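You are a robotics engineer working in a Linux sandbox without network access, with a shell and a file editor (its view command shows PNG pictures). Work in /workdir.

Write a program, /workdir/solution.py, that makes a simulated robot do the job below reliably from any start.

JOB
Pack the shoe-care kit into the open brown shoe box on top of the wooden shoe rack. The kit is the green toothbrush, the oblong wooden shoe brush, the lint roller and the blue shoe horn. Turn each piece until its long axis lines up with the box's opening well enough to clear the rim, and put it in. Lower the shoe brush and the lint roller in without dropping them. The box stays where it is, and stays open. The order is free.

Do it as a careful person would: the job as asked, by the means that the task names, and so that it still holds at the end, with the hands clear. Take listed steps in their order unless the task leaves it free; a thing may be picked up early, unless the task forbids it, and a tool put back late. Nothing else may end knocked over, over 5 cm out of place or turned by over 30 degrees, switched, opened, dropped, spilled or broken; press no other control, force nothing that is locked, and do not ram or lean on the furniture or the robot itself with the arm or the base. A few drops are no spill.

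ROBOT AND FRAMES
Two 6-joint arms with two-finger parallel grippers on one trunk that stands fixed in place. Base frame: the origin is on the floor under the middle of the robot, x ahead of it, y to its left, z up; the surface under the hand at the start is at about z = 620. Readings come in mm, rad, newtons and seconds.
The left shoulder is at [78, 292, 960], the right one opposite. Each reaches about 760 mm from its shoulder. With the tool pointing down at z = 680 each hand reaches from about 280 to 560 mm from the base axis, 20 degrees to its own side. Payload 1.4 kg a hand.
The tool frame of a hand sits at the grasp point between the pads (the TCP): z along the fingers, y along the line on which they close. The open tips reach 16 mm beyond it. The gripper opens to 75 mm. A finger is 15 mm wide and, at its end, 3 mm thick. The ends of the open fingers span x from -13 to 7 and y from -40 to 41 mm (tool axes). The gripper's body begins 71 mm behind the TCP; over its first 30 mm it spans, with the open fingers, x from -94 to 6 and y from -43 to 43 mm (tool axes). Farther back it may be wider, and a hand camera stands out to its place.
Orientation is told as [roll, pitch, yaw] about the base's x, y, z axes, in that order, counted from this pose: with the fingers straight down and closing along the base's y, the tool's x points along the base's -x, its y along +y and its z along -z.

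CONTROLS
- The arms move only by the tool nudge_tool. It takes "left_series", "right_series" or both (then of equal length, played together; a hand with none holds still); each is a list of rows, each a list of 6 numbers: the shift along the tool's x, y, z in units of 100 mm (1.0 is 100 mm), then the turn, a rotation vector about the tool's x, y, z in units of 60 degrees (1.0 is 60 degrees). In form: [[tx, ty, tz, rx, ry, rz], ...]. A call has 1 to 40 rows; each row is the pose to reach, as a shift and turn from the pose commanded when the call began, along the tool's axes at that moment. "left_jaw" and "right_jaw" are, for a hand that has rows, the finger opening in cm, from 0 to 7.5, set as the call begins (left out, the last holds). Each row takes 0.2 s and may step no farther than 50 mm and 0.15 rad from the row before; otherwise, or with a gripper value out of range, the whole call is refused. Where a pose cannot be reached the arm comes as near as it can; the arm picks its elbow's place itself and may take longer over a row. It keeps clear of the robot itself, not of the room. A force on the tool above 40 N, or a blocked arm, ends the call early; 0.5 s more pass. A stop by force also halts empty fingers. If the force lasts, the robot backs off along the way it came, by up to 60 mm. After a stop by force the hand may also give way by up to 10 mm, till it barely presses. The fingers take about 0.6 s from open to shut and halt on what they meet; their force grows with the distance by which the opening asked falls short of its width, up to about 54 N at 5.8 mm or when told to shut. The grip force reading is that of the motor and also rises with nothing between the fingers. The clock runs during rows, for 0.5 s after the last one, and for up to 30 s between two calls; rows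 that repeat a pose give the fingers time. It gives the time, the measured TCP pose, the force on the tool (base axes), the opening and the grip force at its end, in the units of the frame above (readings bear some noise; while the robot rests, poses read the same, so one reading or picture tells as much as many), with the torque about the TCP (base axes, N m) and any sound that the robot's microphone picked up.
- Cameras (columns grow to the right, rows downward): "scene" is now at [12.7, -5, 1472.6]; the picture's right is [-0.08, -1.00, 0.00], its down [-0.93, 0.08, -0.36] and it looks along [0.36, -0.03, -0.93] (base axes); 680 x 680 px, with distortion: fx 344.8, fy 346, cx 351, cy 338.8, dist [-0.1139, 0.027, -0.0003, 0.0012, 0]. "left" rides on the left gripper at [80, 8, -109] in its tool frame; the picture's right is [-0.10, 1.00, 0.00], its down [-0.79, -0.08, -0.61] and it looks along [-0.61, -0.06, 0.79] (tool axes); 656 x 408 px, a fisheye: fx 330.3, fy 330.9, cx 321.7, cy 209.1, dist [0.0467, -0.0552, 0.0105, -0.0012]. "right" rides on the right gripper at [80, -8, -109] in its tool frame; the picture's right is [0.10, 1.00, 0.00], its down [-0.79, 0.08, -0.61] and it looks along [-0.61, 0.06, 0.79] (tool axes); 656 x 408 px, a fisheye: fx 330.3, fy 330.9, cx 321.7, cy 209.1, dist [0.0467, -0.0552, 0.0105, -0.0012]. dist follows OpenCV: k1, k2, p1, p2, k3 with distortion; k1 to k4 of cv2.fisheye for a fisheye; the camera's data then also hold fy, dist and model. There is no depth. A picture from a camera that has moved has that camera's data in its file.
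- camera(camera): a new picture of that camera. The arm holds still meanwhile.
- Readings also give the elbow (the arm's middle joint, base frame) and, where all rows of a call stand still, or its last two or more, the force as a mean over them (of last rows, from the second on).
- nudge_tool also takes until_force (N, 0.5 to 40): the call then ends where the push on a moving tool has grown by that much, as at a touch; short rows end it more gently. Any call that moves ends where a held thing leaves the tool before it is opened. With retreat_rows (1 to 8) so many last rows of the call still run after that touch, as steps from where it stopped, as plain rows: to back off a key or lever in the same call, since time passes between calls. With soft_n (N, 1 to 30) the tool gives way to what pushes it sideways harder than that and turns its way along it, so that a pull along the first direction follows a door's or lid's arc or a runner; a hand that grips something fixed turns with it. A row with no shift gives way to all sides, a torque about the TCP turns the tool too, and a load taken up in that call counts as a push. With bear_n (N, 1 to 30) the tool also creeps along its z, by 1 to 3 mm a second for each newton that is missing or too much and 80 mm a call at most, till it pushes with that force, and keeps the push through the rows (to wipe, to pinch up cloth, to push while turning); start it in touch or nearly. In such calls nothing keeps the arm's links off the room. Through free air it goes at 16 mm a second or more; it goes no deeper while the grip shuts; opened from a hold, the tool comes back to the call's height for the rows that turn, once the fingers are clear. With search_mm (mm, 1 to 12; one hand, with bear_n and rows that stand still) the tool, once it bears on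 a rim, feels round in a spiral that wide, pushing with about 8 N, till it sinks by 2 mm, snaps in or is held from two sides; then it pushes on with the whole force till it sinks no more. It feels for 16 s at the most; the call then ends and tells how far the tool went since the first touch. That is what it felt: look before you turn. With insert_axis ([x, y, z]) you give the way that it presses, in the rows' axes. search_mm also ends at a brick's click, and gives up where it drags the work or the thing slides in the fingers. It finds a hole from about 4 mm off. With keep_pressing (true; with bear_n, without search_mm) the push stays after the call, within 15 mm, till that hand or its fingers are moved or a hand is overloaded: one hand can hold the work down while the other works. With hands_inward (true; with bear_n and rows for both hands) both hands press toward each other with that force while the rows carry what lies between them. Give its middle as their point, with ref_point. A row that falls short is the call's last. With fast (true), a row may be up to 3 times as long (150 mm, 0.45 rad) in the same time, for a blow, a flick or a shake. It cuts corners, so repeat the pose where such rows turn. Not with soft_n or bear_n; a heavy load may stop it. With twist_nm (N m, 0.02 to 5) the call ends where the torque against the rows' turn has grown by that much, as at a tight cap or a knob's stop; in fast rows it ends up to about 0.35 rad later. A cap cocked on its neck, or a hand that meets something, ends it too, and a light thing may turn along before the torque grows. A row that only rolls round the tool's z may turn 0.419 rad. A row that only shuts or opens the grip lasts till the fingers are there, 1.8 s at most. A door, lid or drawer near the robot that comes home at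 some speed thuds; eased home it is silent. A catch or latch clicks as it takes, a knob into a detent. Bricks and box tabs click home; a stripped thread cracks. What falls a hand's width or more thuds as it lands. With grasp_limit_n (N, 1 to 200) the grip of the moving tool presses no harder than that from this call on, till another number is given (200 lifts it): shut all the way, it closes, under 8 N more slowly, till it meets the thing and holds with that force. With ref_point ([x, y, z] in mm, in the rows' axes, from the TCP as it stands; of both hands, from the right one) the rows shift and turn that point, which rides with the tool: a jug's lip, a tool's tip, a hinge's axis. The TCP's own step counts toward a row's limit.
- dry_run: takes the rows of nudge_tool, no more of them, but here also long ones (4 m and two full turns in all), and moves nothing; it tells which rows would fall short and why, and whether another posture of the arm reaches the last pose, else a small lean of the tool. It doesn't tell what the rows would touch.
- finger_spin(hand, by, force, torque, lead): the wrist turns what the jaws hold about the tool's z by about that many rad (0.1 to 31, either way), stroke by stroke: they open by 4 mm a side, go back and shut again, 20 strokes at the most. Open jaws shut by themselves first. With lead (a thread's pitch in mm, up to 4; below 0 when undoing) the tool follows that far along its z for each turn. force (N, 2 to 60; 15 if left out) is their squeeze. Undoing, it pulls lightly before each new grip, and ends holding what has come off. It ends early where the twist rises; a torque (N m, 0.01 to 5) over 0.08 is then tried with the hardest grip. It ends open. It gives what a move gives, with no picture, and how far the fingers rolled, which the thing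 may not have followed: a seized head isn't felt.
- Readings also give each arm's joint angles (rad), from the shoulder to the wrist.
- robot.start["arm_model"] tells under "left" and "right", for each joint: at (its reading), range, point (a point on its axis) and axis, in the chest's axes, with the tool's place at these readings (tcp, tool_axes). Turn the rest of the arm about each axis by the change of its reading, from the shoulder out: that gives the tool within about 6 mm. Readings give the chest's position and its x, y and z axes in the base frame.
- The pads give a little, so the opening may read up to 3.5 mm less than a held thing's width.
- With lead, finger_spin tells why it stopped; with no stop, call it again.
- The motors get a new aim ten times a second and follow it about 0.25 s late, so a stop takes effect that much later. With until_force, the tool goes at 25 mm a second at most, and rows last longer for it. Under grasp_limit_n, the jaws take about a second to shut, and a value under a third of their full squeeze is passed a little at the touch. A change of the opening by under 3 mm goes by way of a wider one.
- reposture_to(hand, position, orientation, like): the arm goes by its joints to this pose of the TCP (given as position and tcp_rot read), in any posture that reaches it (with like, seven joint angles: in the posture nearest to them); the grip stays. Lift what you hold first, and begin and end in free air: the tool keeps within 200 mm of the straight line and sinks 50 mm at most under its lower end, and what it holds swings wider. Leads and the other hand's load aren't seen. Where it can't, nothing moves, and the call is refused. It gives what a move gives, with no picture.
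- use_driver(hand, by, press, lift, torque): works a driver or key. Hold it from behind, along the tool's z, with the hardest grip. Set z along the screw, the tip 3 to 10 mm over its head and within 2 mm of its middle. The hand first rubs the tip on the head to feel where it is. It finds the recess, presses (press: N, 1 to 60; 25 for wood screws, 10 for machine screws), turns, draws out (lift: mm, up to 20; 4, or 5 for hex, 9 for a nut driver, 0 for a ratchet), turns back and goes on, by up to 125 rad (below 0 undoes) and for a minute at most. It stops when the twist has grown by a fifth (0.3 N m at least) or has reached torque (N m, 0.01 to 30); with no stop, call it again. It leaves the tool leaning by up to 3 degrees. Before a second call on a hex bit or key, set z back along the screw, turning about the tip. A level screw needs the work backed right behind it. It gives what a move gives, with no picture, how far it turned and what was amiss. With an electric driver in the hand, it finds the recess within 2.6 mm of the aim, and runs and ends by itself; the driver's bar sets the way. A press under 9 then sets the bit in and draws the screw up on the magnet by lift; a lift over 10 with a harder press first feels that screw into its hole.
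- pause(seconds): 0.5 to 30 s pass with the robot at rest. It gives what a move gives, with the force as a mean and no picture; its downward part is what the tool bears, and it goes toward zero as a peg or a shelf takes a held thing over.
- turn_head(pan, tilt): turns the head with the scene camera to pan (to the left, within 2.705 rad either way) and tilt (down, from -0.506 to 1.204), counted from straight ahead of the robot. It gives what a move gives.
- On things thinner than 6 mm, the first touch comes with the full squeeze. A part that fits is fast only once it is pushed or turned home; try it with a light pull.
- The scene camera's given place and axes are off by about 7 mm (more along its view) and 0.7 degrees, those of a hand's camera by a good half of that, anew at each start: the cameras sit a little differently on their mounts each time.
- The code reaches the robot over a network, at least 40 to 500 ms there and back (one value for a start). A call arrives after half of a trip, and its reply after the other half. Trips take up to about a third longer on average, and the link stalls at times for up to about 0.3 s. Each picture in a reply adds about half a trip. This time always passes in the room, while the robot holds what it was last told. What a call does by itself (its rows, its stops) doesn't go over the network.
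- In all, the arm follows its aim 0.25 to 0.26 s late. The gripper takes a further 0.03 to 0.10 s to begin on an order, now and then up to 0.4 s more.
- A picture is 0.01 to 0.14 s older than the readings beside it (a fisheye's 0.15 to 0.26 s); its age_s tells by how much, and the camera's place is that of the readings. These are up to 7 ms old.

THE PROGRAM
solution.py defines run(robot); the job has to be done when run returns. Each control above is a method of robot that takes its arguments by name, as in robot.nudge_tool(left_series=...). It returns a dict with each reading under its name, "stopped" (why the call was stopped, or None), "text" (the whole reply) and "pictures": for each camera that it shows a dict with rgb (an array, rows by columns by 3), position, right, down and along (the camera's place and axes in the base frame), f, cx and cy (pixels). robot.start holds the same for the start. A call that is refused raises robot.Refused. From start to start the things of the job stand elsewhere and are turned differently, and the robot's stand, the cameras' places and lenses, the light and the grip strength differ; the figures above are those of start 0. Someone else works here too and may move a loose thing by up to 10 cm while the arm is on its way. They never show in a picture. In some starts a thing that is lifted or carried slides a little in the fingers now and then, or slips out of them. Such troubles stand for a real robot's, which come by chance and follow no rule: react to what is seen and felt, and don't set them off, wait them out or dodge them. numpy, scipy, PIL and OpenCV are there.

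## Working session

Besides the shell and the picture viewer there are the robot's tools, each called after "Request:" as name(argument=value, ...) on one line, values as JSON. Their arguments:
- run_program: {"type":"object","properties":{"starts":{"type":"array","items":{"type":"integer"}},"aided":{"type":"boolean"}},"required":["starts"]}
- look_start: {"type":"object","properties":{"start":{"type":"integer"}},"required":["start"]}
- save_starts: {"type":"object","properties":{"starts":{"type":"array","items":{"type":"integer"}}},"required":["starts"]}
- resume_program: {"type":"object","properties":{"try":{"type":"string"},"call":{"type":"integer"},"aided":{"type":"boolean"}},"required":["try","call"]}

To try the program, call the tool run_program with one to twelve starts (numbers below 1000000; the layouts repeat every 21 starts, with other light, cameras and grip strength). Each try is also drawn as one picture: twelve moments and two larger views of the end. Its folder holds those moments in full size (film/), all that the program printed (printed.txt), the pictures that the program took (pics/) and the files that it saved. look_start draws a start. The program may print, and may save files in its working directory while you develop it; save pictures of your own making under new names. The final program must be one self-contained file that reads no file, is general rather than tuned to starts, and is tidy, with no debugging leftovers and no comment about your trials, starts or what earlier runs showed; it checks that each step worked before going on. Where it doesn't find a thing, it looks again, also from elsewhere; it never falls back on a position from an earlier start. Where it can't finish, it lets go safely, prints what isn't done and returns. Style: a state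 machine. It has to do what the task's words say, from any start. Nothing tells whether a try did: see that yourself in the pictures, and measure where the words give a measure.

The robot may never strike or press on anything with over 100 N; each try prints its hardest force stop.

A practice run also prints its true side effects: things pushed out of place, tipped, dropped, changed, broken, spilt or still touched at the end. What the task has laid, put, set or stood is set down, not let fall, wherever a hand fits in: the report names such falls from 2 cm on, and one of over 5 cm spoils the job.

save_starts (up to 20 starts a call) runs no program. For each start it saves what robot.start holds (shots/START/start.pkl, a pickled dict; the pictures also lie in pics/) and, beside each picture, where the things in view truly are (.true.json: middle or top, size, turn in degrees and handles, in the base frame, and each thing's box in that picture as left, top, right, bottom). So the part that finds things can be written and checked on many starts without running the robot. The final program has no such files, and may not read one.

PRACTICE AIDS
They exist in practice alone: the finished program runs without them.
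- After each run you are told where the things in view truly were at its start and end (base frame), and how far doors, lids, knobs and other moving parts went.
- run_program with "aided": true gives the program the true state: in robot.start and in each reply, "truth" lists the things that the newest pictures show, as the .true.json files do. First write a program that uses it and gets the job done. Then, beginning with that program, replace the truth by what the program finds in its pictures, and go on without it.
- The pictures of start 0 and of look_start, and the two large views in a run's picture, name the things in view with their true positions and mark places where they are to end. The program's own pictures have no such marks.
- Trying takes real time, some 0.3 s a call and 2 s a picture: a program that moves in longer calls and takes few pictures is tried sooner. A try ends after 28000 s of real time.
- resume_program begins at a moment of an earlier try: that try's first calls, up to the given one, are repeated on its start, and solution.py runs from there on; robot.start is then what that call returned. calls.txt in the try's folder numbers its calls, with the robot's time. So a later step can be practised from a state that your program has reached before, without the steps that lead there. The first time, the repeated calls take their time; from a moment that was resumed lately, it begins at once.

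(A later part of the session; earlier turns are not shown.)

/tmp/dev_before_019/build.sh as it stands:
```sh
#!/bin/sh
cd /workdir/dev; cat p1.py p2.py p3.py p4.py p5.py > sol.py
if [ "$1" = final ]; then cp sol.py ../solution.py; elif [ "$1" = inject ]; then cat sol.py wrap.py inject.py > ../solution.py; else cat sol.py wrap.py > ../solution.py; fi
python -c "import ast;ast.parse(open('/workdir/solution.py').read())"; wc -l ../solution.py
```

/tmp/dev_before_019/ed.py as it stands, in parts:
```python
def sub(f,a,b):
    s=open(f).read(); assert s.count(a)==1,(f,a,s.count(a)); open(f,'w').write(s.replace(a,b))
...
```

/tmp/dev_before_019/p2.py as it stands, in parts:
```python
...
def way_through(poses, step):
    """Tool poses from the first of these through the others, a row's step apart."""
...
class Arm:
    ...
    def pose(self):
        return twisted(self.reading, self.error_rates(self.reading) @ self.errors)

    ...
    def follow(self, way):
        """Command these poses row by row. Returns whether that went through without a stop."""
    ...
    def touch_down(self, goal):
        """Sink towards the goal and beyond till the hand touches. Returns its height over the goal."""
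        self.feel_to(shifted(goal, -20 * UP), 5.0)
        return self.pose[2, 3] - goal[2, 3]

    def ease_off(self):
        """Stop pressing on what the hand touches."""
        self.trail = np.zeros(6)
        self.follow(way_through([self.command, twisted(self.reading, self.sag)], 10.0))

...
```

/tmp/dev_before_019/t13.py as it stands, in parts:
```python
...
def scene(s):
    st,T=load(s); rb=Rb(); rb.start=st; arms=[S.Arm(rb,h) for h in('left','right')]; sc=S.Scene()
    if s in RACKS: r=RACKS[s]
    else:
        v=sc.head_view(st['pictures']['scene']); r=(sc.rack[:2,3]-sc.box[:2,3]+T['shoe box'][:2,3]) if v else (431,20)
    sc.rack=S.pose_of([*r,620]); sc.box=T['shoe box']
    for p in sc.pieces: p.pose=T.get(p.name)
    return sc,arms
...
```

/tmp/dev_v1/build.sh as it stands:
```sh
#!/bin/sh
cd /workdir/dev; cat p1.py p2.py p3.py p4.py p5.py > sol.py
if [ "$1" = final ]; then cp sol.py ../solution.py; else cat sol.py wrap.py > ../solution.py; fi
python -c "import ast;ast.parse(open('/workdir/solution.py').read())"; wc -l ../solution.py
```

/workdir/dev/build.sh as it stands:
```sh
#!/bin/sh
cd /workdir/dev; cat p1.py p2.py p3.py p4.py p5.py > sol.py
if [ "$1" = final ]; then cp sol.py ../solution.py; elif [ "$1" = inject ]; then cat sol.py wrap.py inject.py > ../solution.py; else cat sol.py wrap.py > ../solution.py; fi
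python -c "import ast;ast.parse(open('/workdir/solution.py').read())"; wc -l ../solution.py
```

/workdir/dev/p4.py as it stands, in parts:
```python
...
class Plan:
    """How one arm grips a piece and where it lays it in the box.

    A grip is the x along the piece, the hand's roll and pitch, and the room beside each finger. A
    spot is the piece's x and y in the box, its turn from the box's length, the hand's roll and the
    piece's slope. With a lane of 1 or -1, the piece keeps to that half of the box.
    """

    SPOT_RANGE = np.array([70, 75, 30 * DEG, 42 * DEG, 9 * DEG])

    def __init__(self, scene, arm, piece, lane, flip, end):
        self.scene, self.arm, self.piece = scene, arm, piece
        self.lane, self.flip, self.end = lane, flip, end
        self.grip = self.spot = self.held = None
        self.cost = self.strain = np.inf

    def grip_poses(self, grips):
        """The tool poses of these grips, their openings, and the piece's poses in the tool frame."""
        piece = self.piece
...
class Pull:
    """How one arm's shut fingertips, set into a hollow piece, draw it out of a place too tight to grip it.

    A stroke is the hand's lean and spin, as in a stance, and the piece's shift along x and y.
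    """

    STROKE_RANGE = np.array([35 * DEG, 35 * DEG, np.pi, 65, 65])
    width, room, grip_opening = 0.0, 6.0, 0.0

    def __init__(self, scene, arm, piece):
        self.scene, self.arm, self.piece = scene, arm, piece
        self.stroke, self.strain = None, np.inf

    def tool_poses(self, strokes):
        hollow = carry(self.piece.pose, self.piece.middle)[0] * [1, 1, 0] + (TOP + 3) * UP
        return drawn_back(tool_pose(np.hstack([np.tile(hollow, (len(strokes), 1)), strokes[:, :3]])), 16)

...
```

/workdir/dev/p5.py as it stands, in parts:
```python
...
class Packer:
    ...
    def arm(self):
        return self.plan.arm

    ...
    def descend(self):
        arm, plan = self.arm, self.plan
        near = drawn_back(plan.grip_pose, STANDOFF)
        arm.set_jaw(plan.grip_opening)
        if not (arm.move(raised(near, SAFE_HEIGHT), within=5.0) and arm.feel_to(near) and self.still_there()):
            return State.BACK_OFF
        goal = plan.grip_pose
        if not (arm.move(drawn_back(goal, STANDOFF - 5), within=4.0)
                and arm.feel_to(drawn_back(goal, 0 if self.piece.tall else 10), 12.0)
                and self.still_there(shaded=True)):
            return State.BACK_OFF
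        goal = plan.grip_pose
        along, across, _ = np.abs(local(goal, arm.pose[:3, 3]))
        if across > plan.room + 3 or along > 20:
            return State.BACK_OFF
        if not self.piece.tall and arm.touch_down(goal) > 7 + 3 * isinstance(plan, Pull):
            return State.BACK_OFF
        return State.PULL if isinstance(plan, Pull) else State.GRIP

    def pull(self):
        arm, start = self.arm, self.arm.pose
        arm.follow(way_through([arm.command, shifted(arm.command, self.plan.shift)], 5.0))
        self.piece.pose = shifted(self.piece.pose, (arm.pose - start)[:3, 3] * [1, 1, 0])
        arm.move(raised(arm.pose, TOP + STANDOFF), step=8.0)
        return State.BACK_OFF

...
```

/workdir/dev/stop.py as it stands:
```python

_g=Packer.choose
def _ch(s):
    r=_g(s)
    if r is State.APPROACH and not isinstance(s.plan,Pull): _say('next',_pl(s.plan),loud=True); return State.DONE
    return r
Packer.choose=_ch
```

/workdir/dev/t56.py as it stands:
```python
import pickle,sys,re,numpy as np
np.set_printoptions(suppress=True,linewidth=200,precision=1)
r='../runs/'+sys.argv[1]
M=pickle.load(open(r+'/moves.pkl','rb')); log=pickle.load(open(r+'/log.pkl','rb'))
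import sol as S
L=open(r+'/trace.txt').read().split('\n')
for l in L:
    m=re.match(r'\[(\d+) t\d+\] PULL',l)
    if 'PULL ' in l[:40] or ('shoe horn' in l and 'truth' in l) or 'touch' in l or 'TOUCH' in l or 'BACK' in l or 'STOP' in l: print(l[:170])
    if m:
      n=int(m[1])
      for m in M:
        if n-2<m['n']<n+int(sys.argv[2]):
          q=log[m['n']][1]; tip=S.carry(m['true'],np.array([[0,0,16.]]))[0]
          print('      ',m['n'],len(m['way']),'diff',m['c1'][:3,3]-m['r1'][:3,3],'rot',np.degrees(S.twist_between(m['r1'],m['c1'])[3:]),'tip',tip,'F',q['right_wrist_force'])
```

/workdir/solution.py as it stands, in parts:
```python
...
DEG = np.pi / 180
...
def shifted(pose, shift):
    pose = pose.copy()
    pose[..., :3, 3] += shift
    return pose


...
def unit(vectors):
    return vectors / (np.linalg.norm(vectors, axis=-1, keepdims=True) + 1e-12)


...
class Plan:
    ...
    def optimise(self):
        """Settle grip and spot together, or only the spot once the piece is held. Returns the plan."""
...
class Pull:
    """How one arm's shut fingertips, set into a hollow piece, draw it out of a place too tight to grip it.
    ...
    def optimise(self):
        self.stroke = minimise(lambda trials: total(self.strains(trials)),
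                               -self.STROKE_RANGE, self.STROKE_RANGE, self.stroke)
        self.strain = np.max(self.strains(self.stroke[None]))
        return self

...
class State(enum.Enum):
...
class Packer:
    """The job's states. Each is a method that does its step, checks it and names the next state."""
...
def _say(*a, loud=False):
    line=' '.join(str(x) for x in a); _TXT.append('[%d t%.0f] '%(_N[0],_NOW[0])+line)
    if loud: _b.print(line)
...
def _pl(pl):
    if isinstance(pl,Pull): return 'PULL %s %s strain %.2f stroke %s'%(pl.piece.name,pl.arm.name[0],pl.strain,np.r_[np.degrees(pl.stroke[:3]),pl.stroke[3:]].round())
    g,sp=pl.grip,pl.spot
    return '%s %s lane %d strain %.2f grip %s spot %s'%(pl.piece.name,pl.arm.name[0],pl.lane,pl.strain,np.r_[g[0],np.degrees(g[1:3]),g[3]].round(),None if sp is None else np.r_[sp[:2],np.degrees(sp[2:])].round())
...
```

```bash
cd /workdir/dev && cat t55.py && cat t54.py && cat ed.py && grep -n "next\|APPROACH" ../runs/022_start2118/trace.txt | head -20; cat ../runs/022_start2118/printed.txt
```

```text
import os; os.environ['OMP_NUM_THREADS']='1'
from t54 import *
for r in sorted(pickle.load(open('/tmp/moved.pkl','rb')),key=lambda r:r['strain']):
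    if r['name']!='shoe horn' or r['strain']<1: continue
    sc,arms=setup(r['s']); fix(sc); p=sc.pieces[0]; p.pose=r['pose']; txt='%d %.2f'%(r['s'],r['strain'])
    for k in range(3):
        pl=S.Pull(sc,arms[1],p).optimise()
        p.pose=S.shifted(p.pose,0.85*pl.shift); plan=S.plan_for(sc,arms,p); after=plan.strain
        txt+=' | pull %.2f %s -> %.2f'%(pl.strain,np.r_[np.degrees(pl.stroke[:3]),pl.stroke[3:]].round(),after)
        if after<1: break
    print(txt,np.ravel(plan.grip_strains(plan.grip[None])[0]).round(1),flush=True)
# feasibility of the grip of a piece that someone has moved
import os; os.environ['OMP_NUM_THREADS']='1'; os.environ['OPENBLAS_NUM_THREADS']='1'
from t13 import *
from multiprocessing import Pool
import copy
SC={}
def setup(s):
    if s not in SC:
        sc,arms=scene(s)
        if s==8: sc.rack[0,3]=430
        SC[s]=sc,arms
    sc,arms=SC[s]; return copy.deepcopy(sc),arms
def fix(sc):
    for p,k in zip(sc.pieces,S.kit()): p.shape=k.shape
def job(a):
    s,k=a; rng=np.random.default_rng(s*1000+k); sc,arms=setup(s); fix(sc)
    i=k%4; p=sc.pieces[i]; p0=p.pose
    if p0 is None: return None
    for _ in range(300):
        d,ang=rng.uniform(45,100),rng.uniform(0,6.283)
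        pose=S.twisted(p0,np.r_[d*np.cos(ang),d*np.sin(ang),0,0,0,0])
        pts=S.carry(pose,p.shape.points)
        if S.beyond(sc.rack,S.RACK_HALF,pts).max()>-3 or S.beyond(sc.box,S.BOX_HALF,pts).min()<8: continue
        if min([S.gap_between(S.piece_balls(p,pose),S.piece_balls(o,o.pose),2) for o in sc.pieces if o is not p and o.pose is not None])<5: continue
        break
    else: return None
    p.pose=pose; sc.pieces=[p]
    pl=S.plan_in_lane(sc,arms,p,0); g=pl.grip
    a,held,w=pl.grip_strains(g[None])
    return dict(s=s,k=k,name=p.name,pose=pose,rack=sc.rack,box=sc.box,strain=pl.strain,a=np.ravel(a),g=g,back=161-S.local(sc.rack,pts)[:,0].max(),gap=S.beyond(sc.box,S.BOX_HALF,pts).min())
if __name__=='__main__':
    cv2.setNumThreads(1)
    with Pool(2) as P: R=[r for r in P.map(job,[(s,k) for s in range(21) for k in range(int(sys.argv[1]))],int(sys.argv[1])) if r]
    pickle.dump(R,open('/tmp/moved.pkl','wb'))
    for n in('shoe horn','toothbrush','lint roller','shoe brush'):
        x=np.array([r['strain'] for r in R if r['name']==n]); print(n,len(x),'>1',(x>1).sum(),'>1.2',(x>1.2).sum(),'>1.5',(x>1.5).sum())
    for r in sorted(R,key=lambda r:(r['name'],r['strain'])):
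        if r['strain']>1: print(r['s'],r['k'],r['name'],'%.2f'%r['strain'],S.local(r['rack'],r['pose'][:3,3])[:2].round(),round(np.degrees(S.heading(r['pose']))),'back %.0f gap %.0f'%(r['back'],r['gap']),r['a'].round(1),np.r_[r['g'][0],np.degrees(r['g'][1:3])].round())
def sub(f,a,b):
    s=open(f).read(); assert s.count(a)==1,(f,a,s.count(a)); open(f,'w').write(s.replace(a,b))
def between(f,a,b,new):
    s=open(f).read(); i=s.index(a); j=s.index(b,i) if b else len(s); open(f,'w').write(s[:i]+new+s[j:])
21:[11 t57] APPROACH PULL shoe horn r strain 0.67 stroke [ 11. -24. 110. -47. -30.]
52:[38 t95] APPROACH PULL shoe horn r strain 0.52 stroke [  6. -20. 112. -39. -21.]
83:[65 t129] APPROACH PULL shoe horn r strain 0.42 stroke [  1. -14. 114. -29.  -9.]
114:[93 t164] APPROACH PULL shoe horn r strain 0.43 stroke [  1. -15. 113. -29.  -9.]
145:[121 t199] next toothbrush r lane 0 strain 0.28 grip [-24.   0.  11.  12.] spot [-6. 22. 25. -0.  1.]
RESUMED ['arm_model', 'chest position']
next toothbrush r lane 0 strain 0.28 grip [-24.   0.  11.  12.] spot [-6. 22. 25. -0.  1.]
Not packed: shoe horn, toothbrush, lint roller, shoe brush.
surv choo | horn desc pull back choo | horn desc pull back choo | horn desc pull back choo | horn desc pull back choo calls 121 t 198.7 real 126
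```

```bash
cd /workdir/dev && python - <<'E'
from ed import *
sub('p2.py','''    def ease_off(self):
''','''    def drag(self, shift):
        """Keep pressing, and draw the hand along in stages till it has gone so far or is held back."""
        goal, ahead = self.pose[:3, 3] + shift, unit(shift)
        for _ in range(8):
            rest, lag = (goal - self.pose[:3, 3]) @ ahead, (self.command - self.reading)[:3, 3] @ ahead
            stage = way_through([self.command, shifted(self.command, min(rest, 20) * ahead)], 5.0)
            if rest < 4 or lag > 45 or not self.follow(stage):
                break

    def ease_off(self):
''')
sub('p5.py','''        arm.follow(way_through([arm.command, shifted(arm.command, self.plan.shift)], 5.0))
''','''        arm.drag(self.plan.shift)
''')
sub('p5.py','''arm.touch_down(goal) > 7 + 3 * isinstance(plan, Pull):''','''arm.touch_down(goal) > plan.leeway:''')
sub('p4.py','''    SPOT_RANGE = np.array([70, 75, 30 * DEG, 42 * DEG, 9 * DEG])
''','''    SPOT_RANGE = np.array([70, 75, 30 * DEG, 42 * DEG, 9 * DEG])
    leeway = 7.0                            # fingertips that touch down higher than planned by more are amiss
''')
sub('p4.py','''    width, room, grip_opening = 0.0, 6.0, 0.0
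''','''    width, room, grip_opening, leeway = 0.0, 6.0, 0.0, 10.0
''')
E
./build.sh; cat stop.py >> ../solution.py
```

```text
1811 ../solution.py
```

Request:
resume_program(try="019_start2118", call=27, aided=true)

```text
start 2118: the program ran to its end; ended at 139 s after 75 calls; force stops 0; side effects: none; picture: runs/023_start2118/film.png
truly, at the start (base frame, mm): shoe brush middle [410.0, 258.0, 641.0], turned -90.0 degrees; shoe box middle [430.0, 19.0, 678.0], turned -90.0 degrees; lint roller middle [463.0, 305.0, 646.0], turned -90.0 degrees; shoe horn middle [495.0, -253.0, 628.0], turned 0.0 degrees; toothbrush middle [384.0, -246.0, 628.0], turned -81.0 degrees; bunch of keys middle [342.0, 740.0, 803.0], turned -60.0 degrees
truly, at the end (base frame, mm): shoe brush middle [410.0, 258.0, 641.0], turned -90.0 degrees; shoe box middle [430.0, 19.0, 678.0], turned -90.0 degrees; lint roller middle [463.0, 305.0, 646.0], turned -90.0 degrees; shoe horn middle [507.0, -253.0, 628.0], turned 14.0 degrees; toothbrush middle [384.0, -246.0, 628.0], turned -81.0 degrees; bunch of keys middle [342.0, 740.0, 803.0], turned -60.0 degrees
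RESUMED ['arm_model', 'chest position']
next shoe horn r lane 0 strain 0.59 grip [-37.  -6.  13.  11.] spot [-31. -12.  26.  -2.   0.]
Not packed: shoe horn, toothbrush, lint roller, shoe brush.
surv choo | horn desc pull back choo | horn desc pull back choo calls 72 t 138.7 real 104
```

```bash
cd /workdir/dev && python t56.py 023_start2118 8 2>&1 | head -60
```

```text
[4 t46]   search shoe horn  [ 569 -206  628   89] 0.92/0.81 truth [561.0, -230.0, 628.0] 89.0 tilt 0
[11 t57]   track shoe horn True [ 567 -210  628   89] 0.88/0.99 truth [561.0, -230.0, 628.0] 89.0 tilt 0
[11 t57] APPROACH PULL shoe horn r strain 0.65 stroke [ 10. -24. 110. -48. -29.]
[14 t66]   track shoe horn True [ 566 -210  628   89] 0.88/1.00 truth [561.0, -230.0, 628.0] 89.0 tilt 0
[14 t66] DESCEND PULL shoe horn r strain 0.64 stroke [  9. -24. 111. -48. -27.]
[23 t76]   track shoe horn True [ 566 -207  628   88] 0.85/0.76 truth [561.0, -230.0, 628.0] 89.0 tilt 0
[29 t82]   track shoe horn True [ 566 -207  628   88] 0.82/0.70 truth [561.0, -230.0, 628.0] 89.0 tilt 0
[32 t85]   feel [ 559 -229  617    9  -24  111] TOUCH err [ 5.8 -1.1 24.7] w 0.0
[32 t85]   touch [ 559 -229  637    9  -24  111] height 4.7 err [ 5.8 -1.1  4.7] press 10.6 w 0.0
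[32 t85] PULL 
       31 1 diff [-11.6   1.4 -18. ] rot [0.2 1.9 0.4] tip [ 568.9 -228.5  628.2] F [-4.2, -1.8, 4.8]
       32 1 diff [-13.6   1.4 -22.4] rot [0.3 2.2 0.5] tip [ 571.5 -228.1  627.8] F [-6.0, -1.8, 8.0]
       33 5 diff [-27.   -4.7 -23.4] rot [0.  5.3 0.3] tip [ 568.6 -231.6  628.5] F [2.1, 1.6, 0.2]
       34 5 diff [-30.9  -8.1 -25.1] rot [-0.5  6.2 -0.2] tip [ 555.4 -237.7  630.2] F [3.1, 2.2, -0.7]
       35 5 diff [-32.1  -9.5 -25.2] rot [-0.7  6.4 -0.6] tip [ 539.3 -246.   630.3] F [3.1, 1.8, 0.2]
       36 4 diff [-31.6  -9.8 -24.3] rot [-0.5  6.5 -0.9] tip [ 523.3 -254.4  629.4] F [1.8, 2.3, 1.3]
       37 7 diff [-5.4 -0.6 -3.5] rot [0.  0.9 0.2] tip [ 520.8 -252.6  648.6] F [1.9, 0.2, -2.8]
       39 3 diff [-5.5 -2.1 -3. ] rot [-0.2  0.5  0.6] tip [ 513.6 -256.   662.4] F [2.4, 1.4, -3.0]
[37 t94] BACK_OFF 
[42 t100]   track shoe horn False [ 517 -234  628   88] 0.15/1.00 truth [536.0, -241.0, 628.0] 94.0 tilt 0
[42 t100]   search shoe horn  [ 542 -221  628   94] 0.87/1.00 truth [536.0, -241.0, 628.0] 94.0 tilt 0
[42 t100] APPROACH PULL shoe horn r strain 0.43 stroke [  4. -17. 112. -31. -12.]
[45 t106]   track shoe horn True [ 542 -220  628   94] 0.87/1.00 truth [536.0, -241.0, 628.0] 94.0 tilt 0
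[45 t106] DESCEND PULL shoe horn r strain 0.43 stroke [  3. -17. 113. -30. -13.]
[54 t117]   track shoe horn True [ 542 -220  628   94] 0.87/0.75 truth [536.0, -241.0, 628.0] 94.0 tilt 0
[59 t121]   track shoe horn True [ 542 -219  628   94] 0.86/0.68 truth [536.0, -241.0, 628.0] 94.0 tilt 0
[63 t125]   feel [ 539 -240  618    3  -17  113] TOUCH err [ 5.9  0.3 21.6] w 0.0
[63 t125]   touch [ 539 -240  638    3  -17  113] height 1.6 err [5.9 0.3 1.6] press 8.9 w 0.0
[63 t125] PULL 
       62 1 diff [ -8.6  -0.7 -15.2] rot [-0.2  1.4  0.1] tip [ 547.6 -238.4  625.4] F [-4.1, -1.3, 4.8]
       63 1 diff [-10.5  -0.2 -19. ] rot [0.5 1.7 0.3] tip [ 549.8 -238.8  624.6] F [-4.9, -1.5, 7.2]
       64 5 diff [-27.   -5.7 -20.3] rot [-0.   5.   0.2] tip [ 549.2 -241.   625.4] F [2.4, 1.6, 0.3]
       65 5 diff [-26.3  -5.8 -19.9] rot [-0.   5.1  0.1] tip [ 530.2 -249.   625. ] F [2.4, 1.2, 0.8]
       66 2 diff [-27.   -6.2 -19.9] rot [-0.   5.2  0. ] tip [ 521.8 -252.6  625. ] F [3.0, 1.5, -0.4]
       67 7 diff [-5.4 -1.1 -3.6] rot [0.1 0.8 0.3] tip [ 521.3 -251.7  649.3] F [0.7, 0.7, -3.0]
       69 3 diff [-4.8 -1.2 -3.3] rot [0.2 1.  0.3] tip [ 513.5 -253.1  663.3] F [2.7, 1.4, -3.9]
       70 7 diff [-0.4  0.  -1. ] rot [0.1 0.3 0.2] tip [ 513.5 -253.6  787.8] F [1.2, 0.7, -1.3]
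[67 t132] BACK_OFF 
[72 t139]   track shoe horn True [ 512 -233  628  104] 0.90/1.00 truth [507.0, -253.0, 628.0] 104.0 tilt 0
```

View /workdir/runs/023_start2118/film.png

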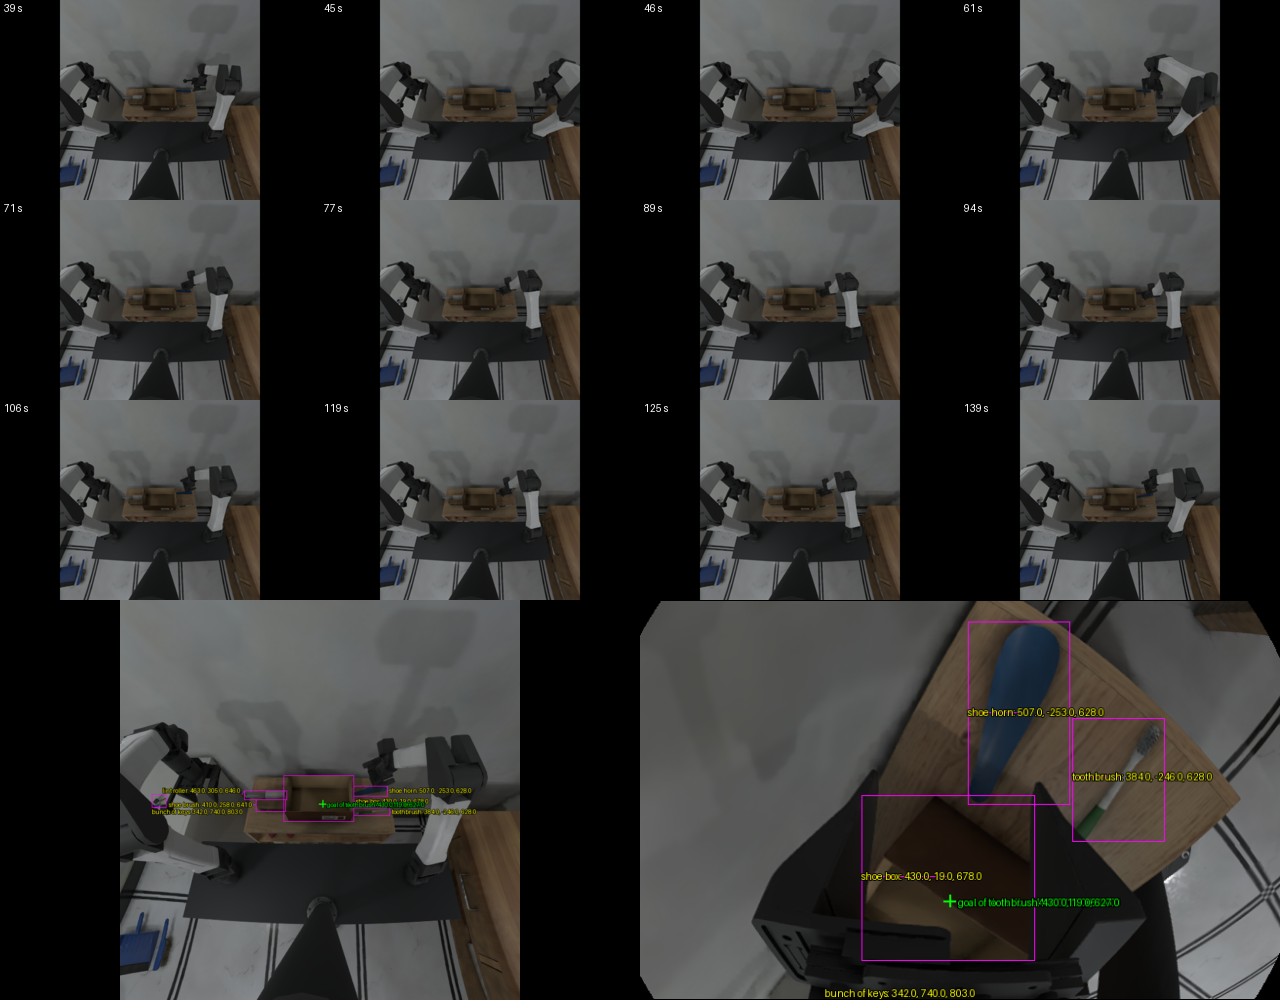

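```bash
cd /workdir/dev && ./build.sh
```

```text
1811 ../solution.py
```

Request:
resume_program(try="019_start2118", call=27)

```text
start 2118: the program ran to its end; ended at 393 s after 262 calls; force stops 0; side effects: none; picture: runs/024_start2118/film.png
truly, at the start (base frame, mm): shoe brush middle [410.0, 258.0, 641.0], turned -90.0 degrees; shoe box middle [430.0, 19.0, 678.0], turned -90.0 degrees; lint roller middle [463.0, 305.0, 646.0], turned -90.0 degrees; shoe horn middle [495.0, -253.0, 628.0], turned 0.0 degrees; toothbrush middle [384.0, -246.0, 628.0], turned -81.0 degrees; bunch of keys middle [342.0, 740.0, 803.0], turned -60.0 degrees
truly, at the end (base frame, mm): shoe brush middle [424.0, 49.0, 655.0], turned 89.0 degrees; shoe box middle [431.0, 19.0, 678.0], turned -90.0 degrees; lint roller middle [495.0, 36.0, 650.0], turned 89.0 degrees; shoe horn middle [413.0, 46.0, 632.0], turned 16.0 degrees; toothbrush middle [476.0, -1.0, 632.0], turned 103.0 degrees; bunch of keys middle [342.0, 740.0, 803.0], turned -60.0 degrees
RESUMED ['arm_model', 'chest position']
The kit is packed.
surv choo | horn desc pull back choo | horn desc pull back choo | horn OK |brush OK |oller OK |brush OK insp calls 259 t 393.0 real 439
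```

```bash
cd /workdir/dev && cat > force.py <<'E'

_g=Packer.choose
def _ch(s):
    h=s.scene.pieces[0]
    if h.packed: return State.DONE
    r=_g(s)
    if r is State.APPROACH and s.piece is h and h.tries==1 and not isinstance(s.plan,Pull):
        s.plan=Pull(s.scene,s.plan.arm,h).optimise(); _say('forced',_pl(s.plan),loud=True)
    return r
Packer.choose=_ch
E
./build.sh; cat force.py >> ../solution.py
```

```text
1811 ../solution.py
```

Request:
run_program(starts=[8,10,12,3,5], aided=true)

```text
start 8: the program ran to its end; ended at 133 s after 93 calls; force stops 0; side effects: none; picture: runs/025_start8/film.png
truly, at the start (base frame, mm): shoe brush middle [335.0, 242.0, 641.0], turned 11.0 degrees; shoe box middle [411.0, 54.0, 678.0], turned 174.0 degrees; lint roller middle [546.0, 303.0, 646.0], turned -90.0 degrees; shoe horn middle [484.0, -256.0, 628.0], turned 173.0 degrees; toothbrush middle [329.0, -306.0, 628.0], turned 34.0 degrees
truly, at the end (base frame, mm): shoe brush middle [335.0, 242.0, 641.0], turned 11.0 degrees; shoe box middle [411.0, 54.0, 678.0], turned 174.0 degrees; lint roller middle [546.0, 303.0, 646.0], turned -90.0 degrees; shoe horn middle [377.0, 46.0, 632.0], turned 57.0 degrees; toothbrush middle [329.0, -306.0, 628.0], turned 34.0 degrees; bunch of keys middle [342.0, 740.0, 803.0], turned -60.0 degrees; heeled shoe middle [422.0, 192.0, 472.0], turned 180.0 degrees; heeled shoe middle [422.0, 304.0, 472.0], turned 180.0 degrees
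forced PULL shoe horn r strain 0.08 stroke [  0.  -0. 116. -20.  13.]
Not packed: toothbrush, lint roller, shoe brush.
surv choo | horn desc pull back choo | horn desc grip lift carr lowe rele conf calls 93 t 133.1 real 159

start 10: the program ran to its end; ended at 107 s after 89 calls; force stops 0; side effects: none; picture: runs/025_start10/film.png
truly, at the start (base frame, mm): shoe brush middle [407.0, 234.0, 641.0], turned 54.0 degrees; shoe box middle [480.0, -30.0, 678.0], turned -90.0 degrees; lint roller middle [513.0, 255.0, 646.0], turned -90.0 degrees; shoe horn middle [531.0, -326.0, 628.0], turned 172.0 degrees; toothbrush middle [470.0, -330.0, 628.0], turned -90.0 degrees; bunch of keys middle [392.0, 690.0, 803.0], turned -60.0 degrees; right low cupboard door middle [231.0, 712.0, 640.0], turned to 0.0 degrees (shut 0.0, open 108.0)
truly, at the end (base frame, mm): shoe brush middle [407.0, 234.0, 641.0], turned 54.0 degrees; shoe box middle [480.0, -30.0, 678.0], turned -90.0 degrees; lint roller middle [513.0, 255.0, 646.0], turned -90.0 degrees; shoe horn middle [467.0, -53.0, 632.0], turned -152.0 degrees; toothbrush middle [470.0, -330.0, 628.0], turned -90.0 degrees; bunch of keys middle [392.0, 690.0, 803.0], turned -60.0 degrees; heeled shoe middle [472.0, 142.0, 472.0], turned 180.0 degrees; right low cupboard door middle [231.0, 712.0, 640.0], turned to 0.0 degrees (shut 0.0, open 108.0)
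truly, parts that move: right low cupboard door turns from 0 (shut) to 108 (open) degrees: 0 at the start, 0 to 0 on the way, 0 at the end
forced PULL shoe horn r strain 0.22 stroke [   4.   -3. -107.   -6.   12.]
Not packed: toothbrush, lint roller, shoe brush.
surv choo | horn desc pull back choo | horn desc grip lift carr lowe rele conf calls 89 t 106.8 real 138

start 12: the program ran to its end; ended at 135 s after 93 calls; force stops 0; side effects: none; picture: runs/025_start12/film.png
truly, at the start (base frame, mm): shoe brush middle [399.0, 308.0, 641.0], turned -97.0 degrees; shoe box middle [454.0, 12.0, 678.0], turned 0.0 degrees; lint roller middle [547.0, 304.0, 646.0], turned -49.0 degrees; shoe horn middle [544.0, -263.0, 628.0], turned 170.0 degrees; toothbrush middle [349.0, -254.0, 628.0], turned 103.0 degrees; bunch of keys middle [392.0, 740.0, 803.0], turned -60.0 degrees
truly, at the end (base frame, mm): shoe brush middle [399.0, 308.0, 641.0], turned -97.0 degrees; shoe box middle [454.0, 9.0, 678.0], turned 0.0 degrees; lint roller middle [547.0, 304.0, 646.0], turned -49.0 degrees; shoe horn middle [464.0, 46.0, 632.0], turned -104.0 degrees; toothbrush middle [349.0, -254.0, 628.0], turned 103.0 degrees; heeled shoe middle [472.0, 192.0, 472.0], turned 180.0 degrees; bunch of keys middle [392.0, 740.0, 803.0], turned -60.0 degrees; heeled shoe middle [472.0, 304.0, 472.0], turned 180.0 degrees
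forced PULL shoe horn r strain 0.11 stroke [ -0.  -4. 114. -28.  16.]
Not packed: toothbrush, lint roller, shoe brush.
surv choo | horn desc pull back choo | horn desc grip lift carr lowe rele conf calls 93 t 134.7 real 137

start 3: the program ran to its end; ended at 122 s after 93 calls; force stops 0; side effects: none; picture: runs/025_start3/film.png
truly, at the start (base frame, mm): shoe brush middle [344.0, 275.0, 641.0], turned 71.0 degrees; shoe box middle [430.0, 20.0, 678.0], turned -90.0 degrees; lint roller middle [555.0, 308.0, 646.0], turned -97.0 degrees; shoe horn middle [395.0, -233.0, 628.0], turned 180.0 degrees; toothbrush middle [506.0, -278.0, 628.0], turned -51.0 degrees
truly, at the end (base frame, mm): shoe brush middle [344.0, 275.0, 641.0], turned 71.0 degrees; shoe box middle [427.0, 20.0, 678.0], turned -90.0 degrees; lint roller middle [555.0, 308.0, 646.0], turned -97.0 degrees; shoe horn middle [460.0, -15.0, 632.0], turned 0.0 degrees; toothbrush middle [506.0, -278.0, 628.0], turned -51.0 degrees; bunch of keys middle [342.0, 740.0, 803.0], turned -60.0 degrees; heeled shoe middle [422.0, 192.0, 472.0], turned 180.0 degrees
forced PULL shoe horn r strain 0.20 stroke [  0.   0. -22.  -1. -28.]
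Not packed: toothbrush, lint roller, shoe brush.
surv choo | horn desc pull back choo | horn desc grip lift carr lowe rele conf calls 93 t 122.1 real 150

start 5: the program ran to its end; ended at 140 s after 91 calls; force stops 0; side effects: none; picture: runs/025_start5/film.png
truly, at the start (base frame, mm): shoe brush middle [351.0, 296.0, 641.0], turned 94.0 degrees; shoe box middle [432.0, -14.0, 678.0], turned -1.0 degrees; lint roller middle [463.0, 305.0, 646.0], turned -90.0 degrees; shoe horn middle [346.0, -254.0, 628.0], turned 16.0 degrees; toothbrush middle [489.0, -294.0, 628.0], turned -78.0 degrees
truly, at the end (base frame, mm): shoe brush middle [351.0, 296.0, 641.0], turned 94.0 degrees; shoe box middle [431.0, -17.0, 678.0], turned -1.0 degrees; lint roller middle [463.0, 305.0, 646.0], turned -90.0 degrees; shoe horn middle [403.0, 19.0, 632.0], turned 73.0 degrees; toothbrush middle [489.0, -294.0, 628.0], turned -78.0 degrees; bunch of keys middle [342.0, 740.0, 803.0], turned -60.0 degrees; heeled shoe middle [422.0, 192.0, 472.0], turned 180.0 degrees
forced PULL shoe horn r strain 0.25 stroke [  0.  -0. -49.  24.  17.]
Not packed: toothbrush, lint roller, shoe brush.
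surv choo | horn desc pull back choo | horn desc grip lift carr lowe rele conf calls 91 t 139.6 real 163
```

```bash
cd /workdir/dev && for s in 8 10 12 3 5; do echo == $s; python t56.py 025_start$s 6 2>&1 | awk '/DESCEND PULL/{f=1} f{print} /APPROACH shoe/{if(f)exit}' | cut -c1-140; done
```

```text
== 8
[14 t25] DESCEND PULL shoe horn r strain 0.07 stroke [  0.  -0. 117. -18.  11.]
[23 t36]   track shoe horn True [ 487 -246  628  -96] 0.91/0.79 truth [484.0, -256.0, 628.0] 263.0 tilt 0
[28 t40]   track shoe horn True [ 487 -245  628  -96] 0.91/0.75 truth [484.0, -256.0, 628.0] 263.0 tilt 0
[31 t44]   feel [ 489 -226  619    0    0  117] TOUCH err [ 3.  -0.9 25.4] w 0.0
[31 t44]   touch [ 489 -226  639    0    0  117] height 5.4 err [ 3.  -0.9  5.4] press 7.8 w 0.0
[31 t44] PULL 
       30 1 diff [-1.4  0.9 -7.3] rot [0.2 0.3 0.3] tip [ 491.6 -226.3  628.8] F [-5.0, -1.9, 4.3]
       31 1 diff [ -2.1   1.1 -11.5] rot [ 0.5 -0.   0.1] tip [ 492.  -226.7  628.4] F [-4.0, -1.3, 5.6]
       32 5 diff [-17.3   8.  -11.9] rot [1.9 2.9 0.6] tip [ 491.2 -223.6  628.5] F [3.0, -1.5, 2.4]
       33 4 diff [-23.4   6.2 -12. ] rot [1.6 4.3 0.4] tip [ 481.9 -212.1  628.5] F [4.3, -1.3, 1.1]
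       34 1 diff [-24.8   6.6 -12.2] rot [1.7 4.6 0.4] tip [ 479.9 -210.3  628.7] F [4.1, -1.0, 2.2]
       35 6 diff [1.5 2.1 5.1] rot [ 0.5 -0.1  0.2] tip [ 477.4 -212.   646.7] F [2.7, 1.1, -3.0]
[35 t51] BACK_OFF 
[40 t57]   track shoe horn True [ 478 -234  628  -95] 0.92/0.90 truth [475.0, -244.0, 628.0] 265.0 tilt 0
[44 t68]   track shoe horn True [ 478 -234  628  -95] 0.92/1.00 truth [475.0, -244.0, 628.0] 265.0 tilt 0
[53 t79]   track shoe horn True [ 479 -235  628  -95] 0.88/1.00 truth [475.0, -244.0, 628.0] 265.0 tilt 0
[58 t84]   track shoe horn True [ 479 -235  628  -95] 0.86/0.88 truth [475.0, -244.0, 628.0] 265.0 tilt 0
[62 t89]   feel [ 481 -202  617    2   -1  -95] TOUCH err [ 1.1 -0.5 22.4] w 70.1
[62 t89]   touch [ 481 -202  637    2   -1  -95] height 2.4 err [ 1.1 -0.5  2.4] press 9.3 w 70.1
[65 t94]   held shoe horn  change [-0.3  1.4  3.1] [ 0.2  0.7 -1.3] 0.81/0.67 [ 456 -238  779  -94] truth [451.0, -245.0, 779.0] 266.0 tilt 
[68 t103]   held shoe horn  change [0. 0. 0.] [-0.  0. -0.] 0.81/0.67 [385  59 782 147] truth [385.0, 44.0, 781.0] 147.0 tilt 4
[77 t114]   held shoe horn  change [0. 0. 0.] [ 0. -0.  0.] 0.76/0.67 [381  65 686 148] truth [380.0, 49.0, 685.0] 147.0 tilt 1
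[87 t125]   feel [403  43 622  -4   0 146] TOUCH err [ 1.7  2.  22.5] w 45.6
[87 t125]   touch [403  43 642  -4   0 146] height 2.5 err [1.7 2.  2.5] press 8.6 w 45.6
[93 t133]   track shoe horn True [378  59 631 147] 0.87/1.00 truth [377.0, 46.0, 632.0] 147.0 tilt 0
== 10
[14 t22] DESCEND PULL shoe horn r strain 0.23 stroke [   4.   -1. -107.   -2.   10.]
[23 t32]   track shoe horn True [ 525 -322  628  -97] 0.88/0.64 truth [531.0, -326.0, 628.0] 262.0 tilt 0
[28 t37]   track shoe horn True [ 525 -321  628  -97] 0.84/0.56 truth [531.0, -326.0, 628.0] 262.0 tilt 0
[31 t40]   feel [ 527 -303  619    4   -1 -107] TOUCH err [ 2.4 -2.2 23. ] w 0.0
[31 t40]   touch [ 527 -303  639    4   -1 -107] height 3.0 err [ 2.4 -2.2  3. ] press 8.4 w 0.0
[31 t40] PULL 
       30 1 diff [-0.9  1.3 -8.7] rot [-0.2  0.3  0. ] tip [ 529.4 -304.   626.5] F [-5.5, 1.0, 4.8]
       31 1 diff [ -1.4   1.5 -13.1] rot [-0.3 -0.   0.1] tip [ 529.6 -303.9  626. ] F [-6.4, -0.8, 7.0]
       32 3 diff [ -3.8  10.3 -13. ] rot [-0.2 -0.   0.5] tip [ 530.4 -302.6  625.9] F [0.4, -4.6, 6.5]
       33 2 diff [ -5.7  17.3 -13.2] rot [0.9 0.3 1.1] tip [ 531. -301.  626.] F [3.3, -5.0, 5.0]
       34 2 diff [ -9.5  16.3 -13.7] rot [1.2 1.  0.8] tip [ 533.7 -292.9  626.6] F [2.9, -3.3, 3.8]
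       35 6 diff [1.  0.6 6.7] rot [-0.1 -0.4  0.4] tip [ 532.  -293.   644.9] F [5.3, -1.1, -3.1]
[35 t45] BACK_OFF 
[40 t52]   track shoe horn True [ 529 -312  628  -98] 0.93/1.00 truth [534.0, -318.0, 628.0] 262.0 tilt 0
[43 t55]   track shoe horn True [ 529 -313  628  -98] 0.93/1.00 truth [534.0, -318.0, 628.0] 262.0 tilt 0
[52 t65]   track shoe horn True [ 529 -313  628  -98] 0.91/1.00 truth [534.0, -318.0, 628.0] 262.0 tilt 0
[57 t69]   track shoe horn True [ 529 -312  628  -98] 0.85/0.83 truth [534.0, -318.0, 628.0] 262.0 tilt 0
[60 t72]   feel [ 532 -286  617    7   -3  -98] TOUCH err [-1.  -3.5 22. ] w 70.0
[60 t72]   touch [ 532 -286  637    7   -3  -98] height 2.0 err [-1.  -3.5  2. ] press 8.0 w 70.0
[63 t77]   held shoe horn  change [0.  1.1 2. ] [ 0.  -0.  -1.5] 0.82/0.64 [ 502 -312  777  -97] truth [507.0, -315.0, 776.0] 263.0 tilt 1
[65 t81]   held shoe horn  change [ 0. -0.  0.] [ 0.  0. -0.] 0.87/0.65 [469 -41 788 -64] truth [473.0, -47.0, 786.0] -64.0 tilt 2
[73 t90]   held shoe horn  change [0. 0. 0.] [ 0. -0. -0.] 0.87/0.65 [461 -44 683 -64] truth [466.0, -50.0, 682.0] -63.0 tilt 0
[83 t100]   feel [452 -25 621   7   4 -65] TOUCH err [-0.1  1.6 21.8] w 43.9
[83 t100]   touch [452 -25 641   7   4 -65] height 1.8 err [-0.1  1.6  1.8] press 8.4 w 43.9
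[89 t107]   track shoe horn True [463 -48 631 -62] 0.94/1.00 truth [467.0, -53.0, 632.0] -62.0 tilt 0
== 12
[14 t26] DESCEND PULL shoe horn r strain 0.11 stroke [ -0.  -4. 114. -28.  16.]
[23 t37]   track shoe horn True [ 546 -263  628 -100] 0.92/0.75 truth [544.0, -263.0, 628.0] 260.0 tilt 0
[28 t42]   track shoe horn True [ 546 -262  628 -100] 0.92/0.72 truth [544.0, -263.0, 628.0] 260.0 tilt 0
[32 t47]   feel [ 548 -243  619    0   -4  114] TOUCH err [ 5.2 -0.2 24. ] w 0.0
[32 t47]   touch [ 548 -243  639    0   -4  114] height 4.0 err [ 5.2 -0.2  4. ] press 9.5 w 0.0
[32 t47] PULL 
       31 1 diff [-0.7  1.8 -7.1] rot [ 0.4  0.1 -0. ] tip [ 552.4 -242.5  626.8] F [-5.7, -2.2, 4.3]
       32 1 diff [ -2.8   0.5 -12. ] rot [0.4 0.3 0.1] tip [ 554.5 -243.   627. ] F [-6.2, -2.2, 5.2]
       33 5 diff [-19.3   8.3 -10.4] rot [1.7 3.3 0.4] tip [ 554.5 -240.8  625.8] F [5.2, -1.5, 3.2]
       34 5 diff [-21.1   5.9 -10.7] rot [1.4 3.9 0. ] tip [ 539.2 -228.   626.1] F [3.4, -0.5, 1.5]
       35 3 diff [-24.2   6.9 -10.7] rot [1.3 4.6 0.2] tip [ 533.7 -223.7  626.1] F [4.9, -1.3, 1.0]
       36 7 diff [0.8 1.4 5. ] rot [ 0.4 -0.4 -0.1] tip [ 533.3 -224.8  648.8] F [3.5, 1.7, -2.6]
[36 t54] BACK_OFF 
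[41 t61]   track shoe horn True [ 529 -249  628  -99] 0.93/0.94 truth [527.0, -250.0, 628.0] 261.0 tilt 0
[45 t73]   track shoe horn True [ 529 -247  628  -99] 0.93/0.82 truth [527.0, -250.0, 628.0] 261.0 tilt 0
[54 t84]   track shoe horn True [ 529 -249  628  -99] 0.89/0.92 truth [527.0, -250.0, 628.0] 261.0 tilt 0
[59 t89]   track shoe horn True [ 529 -250  628  -99] 0.87/0.93 truth [527.0, -250.0, 628.0] 261.0 tilt 0
[63 t94]   feel [ 532 -231  617   -3   -1  -99] TOUCH err [-2.7  1.4 21. ] w 66.0
[63 t94]   touch [ 532 -231  637   -3   -1  -99] height 1.0 err [-2.7  1.4  1. ] press 11.2 w 66.0
[66 t99]   held shoe horn  change [-1.   1.   1.6] [-0.  -0.  -1.3] 0.84/0.69 [ 506 -251  783  -97] truth [504.0, -251.0, 781.0] 263.0 tilt 
[68 t104]   held shoe horn  change [-0.  0.  0.] [-0. -0. -0.] 0.89/0.70 [469  41 784 -13] truth [461.0, 37.0, 783.0] -13.0 tilt 21
[75 t112]   held shoe horn  change [ 0.  0. -0.] [ 0. -0.  0.] 0.87/0.70 [470  48 687 -13] truth [462.0, 44.0, 685.0] -13.0 tilt 21
[87 t127]   feel [445  47 624  14  -6 -15] TOUCH err [ 4.8  3.9 24.4] w 42.6
[87 t127]   touch [445  47 644  14  -6 -15] height 4.4 err [4.8 3.9 4.4] press 9.8 w 42.6
[93 t135]   track shoe horn True [468  52 635 -14] 0.93/0.82 truth [464.0, 46.0, 632.0] -14.0 tilt 0
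== 3
[14 t23] DESCEND PULL shoe horn r strain 0.20 stroke [  0.   0. -18.  -1. -28.]
[23 t33]   track shoe horn True [ 397 -239  628  -90] 0.86/0.95 truth [395.0, -233.0, 628.0] 270.0 tilt 0
[28 t37]   track shoe horn True [ 397 -239  628  -90] 0.84/0.92 truth [395.0, -233.0, 628.0] 270.0 tilt 0
[32 t42]   feel [ 397 -220  619    0    0  -18] TOUCH err [ 2.3  1.2 22.8] w 0.0
[32 t42]   touch [ 397 -220  639    0    0  -18] height 2.8 err [2.3 1.2 2.8] press 9.4 w 0.0
[32 t42] PULL 
       31 1 diff [-0.7  0.7 -8.8] rot [-0.1  0.1  0.3] tip [ 399.3 -218.6  626.2] F [-4.4, -0.6, 4.9]
       32 1 diff [ -1.    0.3 -12.8] rot [-0.  -0.2  0.2] tip [ 399.4 -218.5  625.8] F [-3.7, -0.2, 8.3]
       33 5 diff [ -3.9 -12.9 -13.1] rot [-2.7 -0.2 -0.2] tip [ 401.3 -224.7  625.8] F [0.3, 3.2, 5.4]
       34 5 diff [ -6.7 -22.  -13.3] rot [-4.9  0.2  0.1] tip [ 403.2 -235.1  625.9] F [2.4, 5.8, 4.8]
       35 3 diff [ -7.8 -22.9 -13.3] rot [-5.4  0.4  0.1] tip [ 403.8 -244.7  625.8] F [1.7, 4.8, 4.4]
       36 7 diff [1.2 0.3 3.9] rot [ 0.1 -0.3  0. ] tip [ 401.6 -243.7  648.1] F [3.8, 0.9, -1.9]
[36 t49] BACK_OFF 
[41 t55]   track shoe horn True [ 400 -259  628  -90] 0.90/1.00 truth [398.0, -253.0, 628.0] -90.0 tilt 0
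[44 t61]   track shoe horn True [ 400 -258  628  -90] 0.91/1.00 truth [398.0, -253.0, 628.0] -90.0 tilt 0
[53 t71]   track shoe horn True [ 400 -258  628  -90] 0.86/1.00 truth [398.0, -253.0, 628.0] -90.0 tilt 0
[58 t76]   track shoe horn True [ 400 -259  628  -90] 0.82/0.82 truth [398.0, -253.0, 628.0] -90.0 tilt 0
[62 t80]   feel [ 400 -237  617    9    0  -90] TOUCH err [ 0.9 -0.5 22. ] w 66.8
[62 t80]   touch [ 400 -237  637    9    0  -90] height 2.0 err [ 0.9 -0.5  2. ] press 9.1 w 66.8
[65 t86]   held shoe horn  change [-1.1 -0.5  1.8] [0.  0.4 2.3] 0.82/0.62 [ 402 -260  784  -92] truth [401.0, -254.0, 783.0] 267.0 tilt 2
[68 t94]   held shoe horn  change [-0.  0.  0.] [ 0.  0. -0.] 0.88/0.63 [467 -13 786  92] truth [464.0, -14.0, 784.0] 92.0 tilt 9
[77 t104]   held shoe horn  change [-0.  0.  0.] [-0. -0.  0.] 0.87/0.63 [465 -11 685  90] truth [461.0, -11.0, 684.0] 90.0 tilt 10
[87 t114]   feel [463 -36 623  -8 -13  92] TOUCH err [-0.7 -0.3 24.5] w 43.9
[87 t114]   touch [463 -36 643  -8 -13  92] height 4.5 err [-0.7 -0.3  4.5] press 11.1 w 43.9
[93 t122]   track shoe horn True [464 -15 631  91] 0.86/1.00 truth [460.0, -15.0, 632.0] 90.0 tilt 0
== 5
[14 t27] DESCEND PULL shoe horn r strain 0.25 stroke [  0.  -0. -51.  26.  18.]
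[23 t39]   track shoe horn True [ 349 -255  628  106] 0.92/0.67 truth [346.0, -254.0, 628.0] 106.0 tilt 0
[28 t45]   track shoe horn True [ 349 -254  628  106] 0.92/0.62 truth [346.0, -254.0, 628.0] 106.0 tilt 0
[32 t51]   feel [ 355 -273  619    0    0  -51] TOUCH err [ 2.3 -0.2 22. ] w 0.0
[32 t51]   touch [ 355 -273  639    0    0  -51] height 2.0 err [ 2.3 -0.2  2. ] press 8.8 w 0.0
[32 t51] PULL 
       31 1 diff [-2.5 -0.9 -7.3] rot [-0.2  0.1 -0.2] tip [ 356.6 -273.6  625.5] F [-2.9, 0.1, 7.5]
       32 1 diff [ -1.6  -0.3 -11.1] rot [-0.4 -0.   0. ] tip [ 356.8 -273.4  625. ] F [-3.6, 0.0, 11.5]
       33 5 diff [ 13.3   8.1 -11.3] rot [ 0.9 -3.1  0. ] tip [ 357.5 -270.8  625.4] F [-3.6, -3.9, 11.1]
       34 5 diff [ 26.8  15.8 -11.2] rot [ 2.7 -5.9 -0.3] tip [ 359.8 -267.7  625.6] F [-5.2, -5.1, 11.9]
       35 5 diff [ 35.2  16.9 -11.1] rot [ 3.1 -7.6 -0.8] tip [ 367.6 -257.6  625.7] F [-6.0, -4.8, 10.4]
       36 3 diff [ 37.   16.7 -11.4] rot [ 3.1 -8.  -0.8] tip [ 374.9 -251.   626.1] F [-8.1, -5.4, 11.2]
       37 8 diff [ 1.9 -0.2  4.2] rot [ 0.1 -0.3  0.1] tip [ 373.3 -251.5  648.9] F [2.9, 0.9, -2.3]
[37 t61] BACK_OFF 
[42 t68]   track shoe horn True [ 366 -235  628  107] 0.93/0.85 truth [363.0, -235.0, 628.0] 107.0 tilt 0
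[45 t74]   track shoe horn True [ 366 -235  628  107] 0.93/0.73 truth [363.0, -235.0, 628.0] 107.0 tilt 0
[54 t86]   track shoe horn True [ 365 -236  628  107] 0.92/0.71 truth [363.0, -235.0, 628.0] 107.0 tilt 0
[59 t92]   track shoe horn True [ 365 -235  628  107] 0.93/0.73 truth [363.0, -235.0, 628.0] 107.0 tilt 0
[63 t98]   feel [ 375 -269  616   -1   -1  -73] TOUCH err [-1.1  0.2 21.5] w 70.7
[63 t98]   touch [ 375 -269  636   -1   -1  -73] height 1.5 err [-1.1  0.2  1.5] press 8.4 w 70.7
[66 t103]   held shoe horn  change [ 0.3 -1.3  3.3] [ 0.  -1.5 -1.6] 0.89/0.45 [ 367 -234  782  109] truth [365.0, -233.0, 782.0] 108.0 tilt
[68 t108]   held shoe horn  change [0. 0. 0.] [-0. -0.  0.] 0.91/0.45 [404  14 781 163] truth [403.0, 17.0, 781.0] 163.0 tilt 7
[76 t119]   held shoe horn  change [ 0.  0. -0.] [0. 0. 0.] 0.88/0.45 [403  19 682 163] truth [401.0, 20.0, 683.0] 163.0 tilt 8
[85 t131]   feel [436   6 621   5  -2 -19] TOUCH err [ 2.4  2.  23.1] w 47.1
[85 t131]   touch [436   6 641   5  -2 -19] height 3.1 err [2.4 2.  3.1] press 9.0 w 47.1
[91 t140]   track shoe horn True [404  17 635 163] 0.93/0.68 truth [403.0, 19.0, 632.0] 163.0 tilt 0
```

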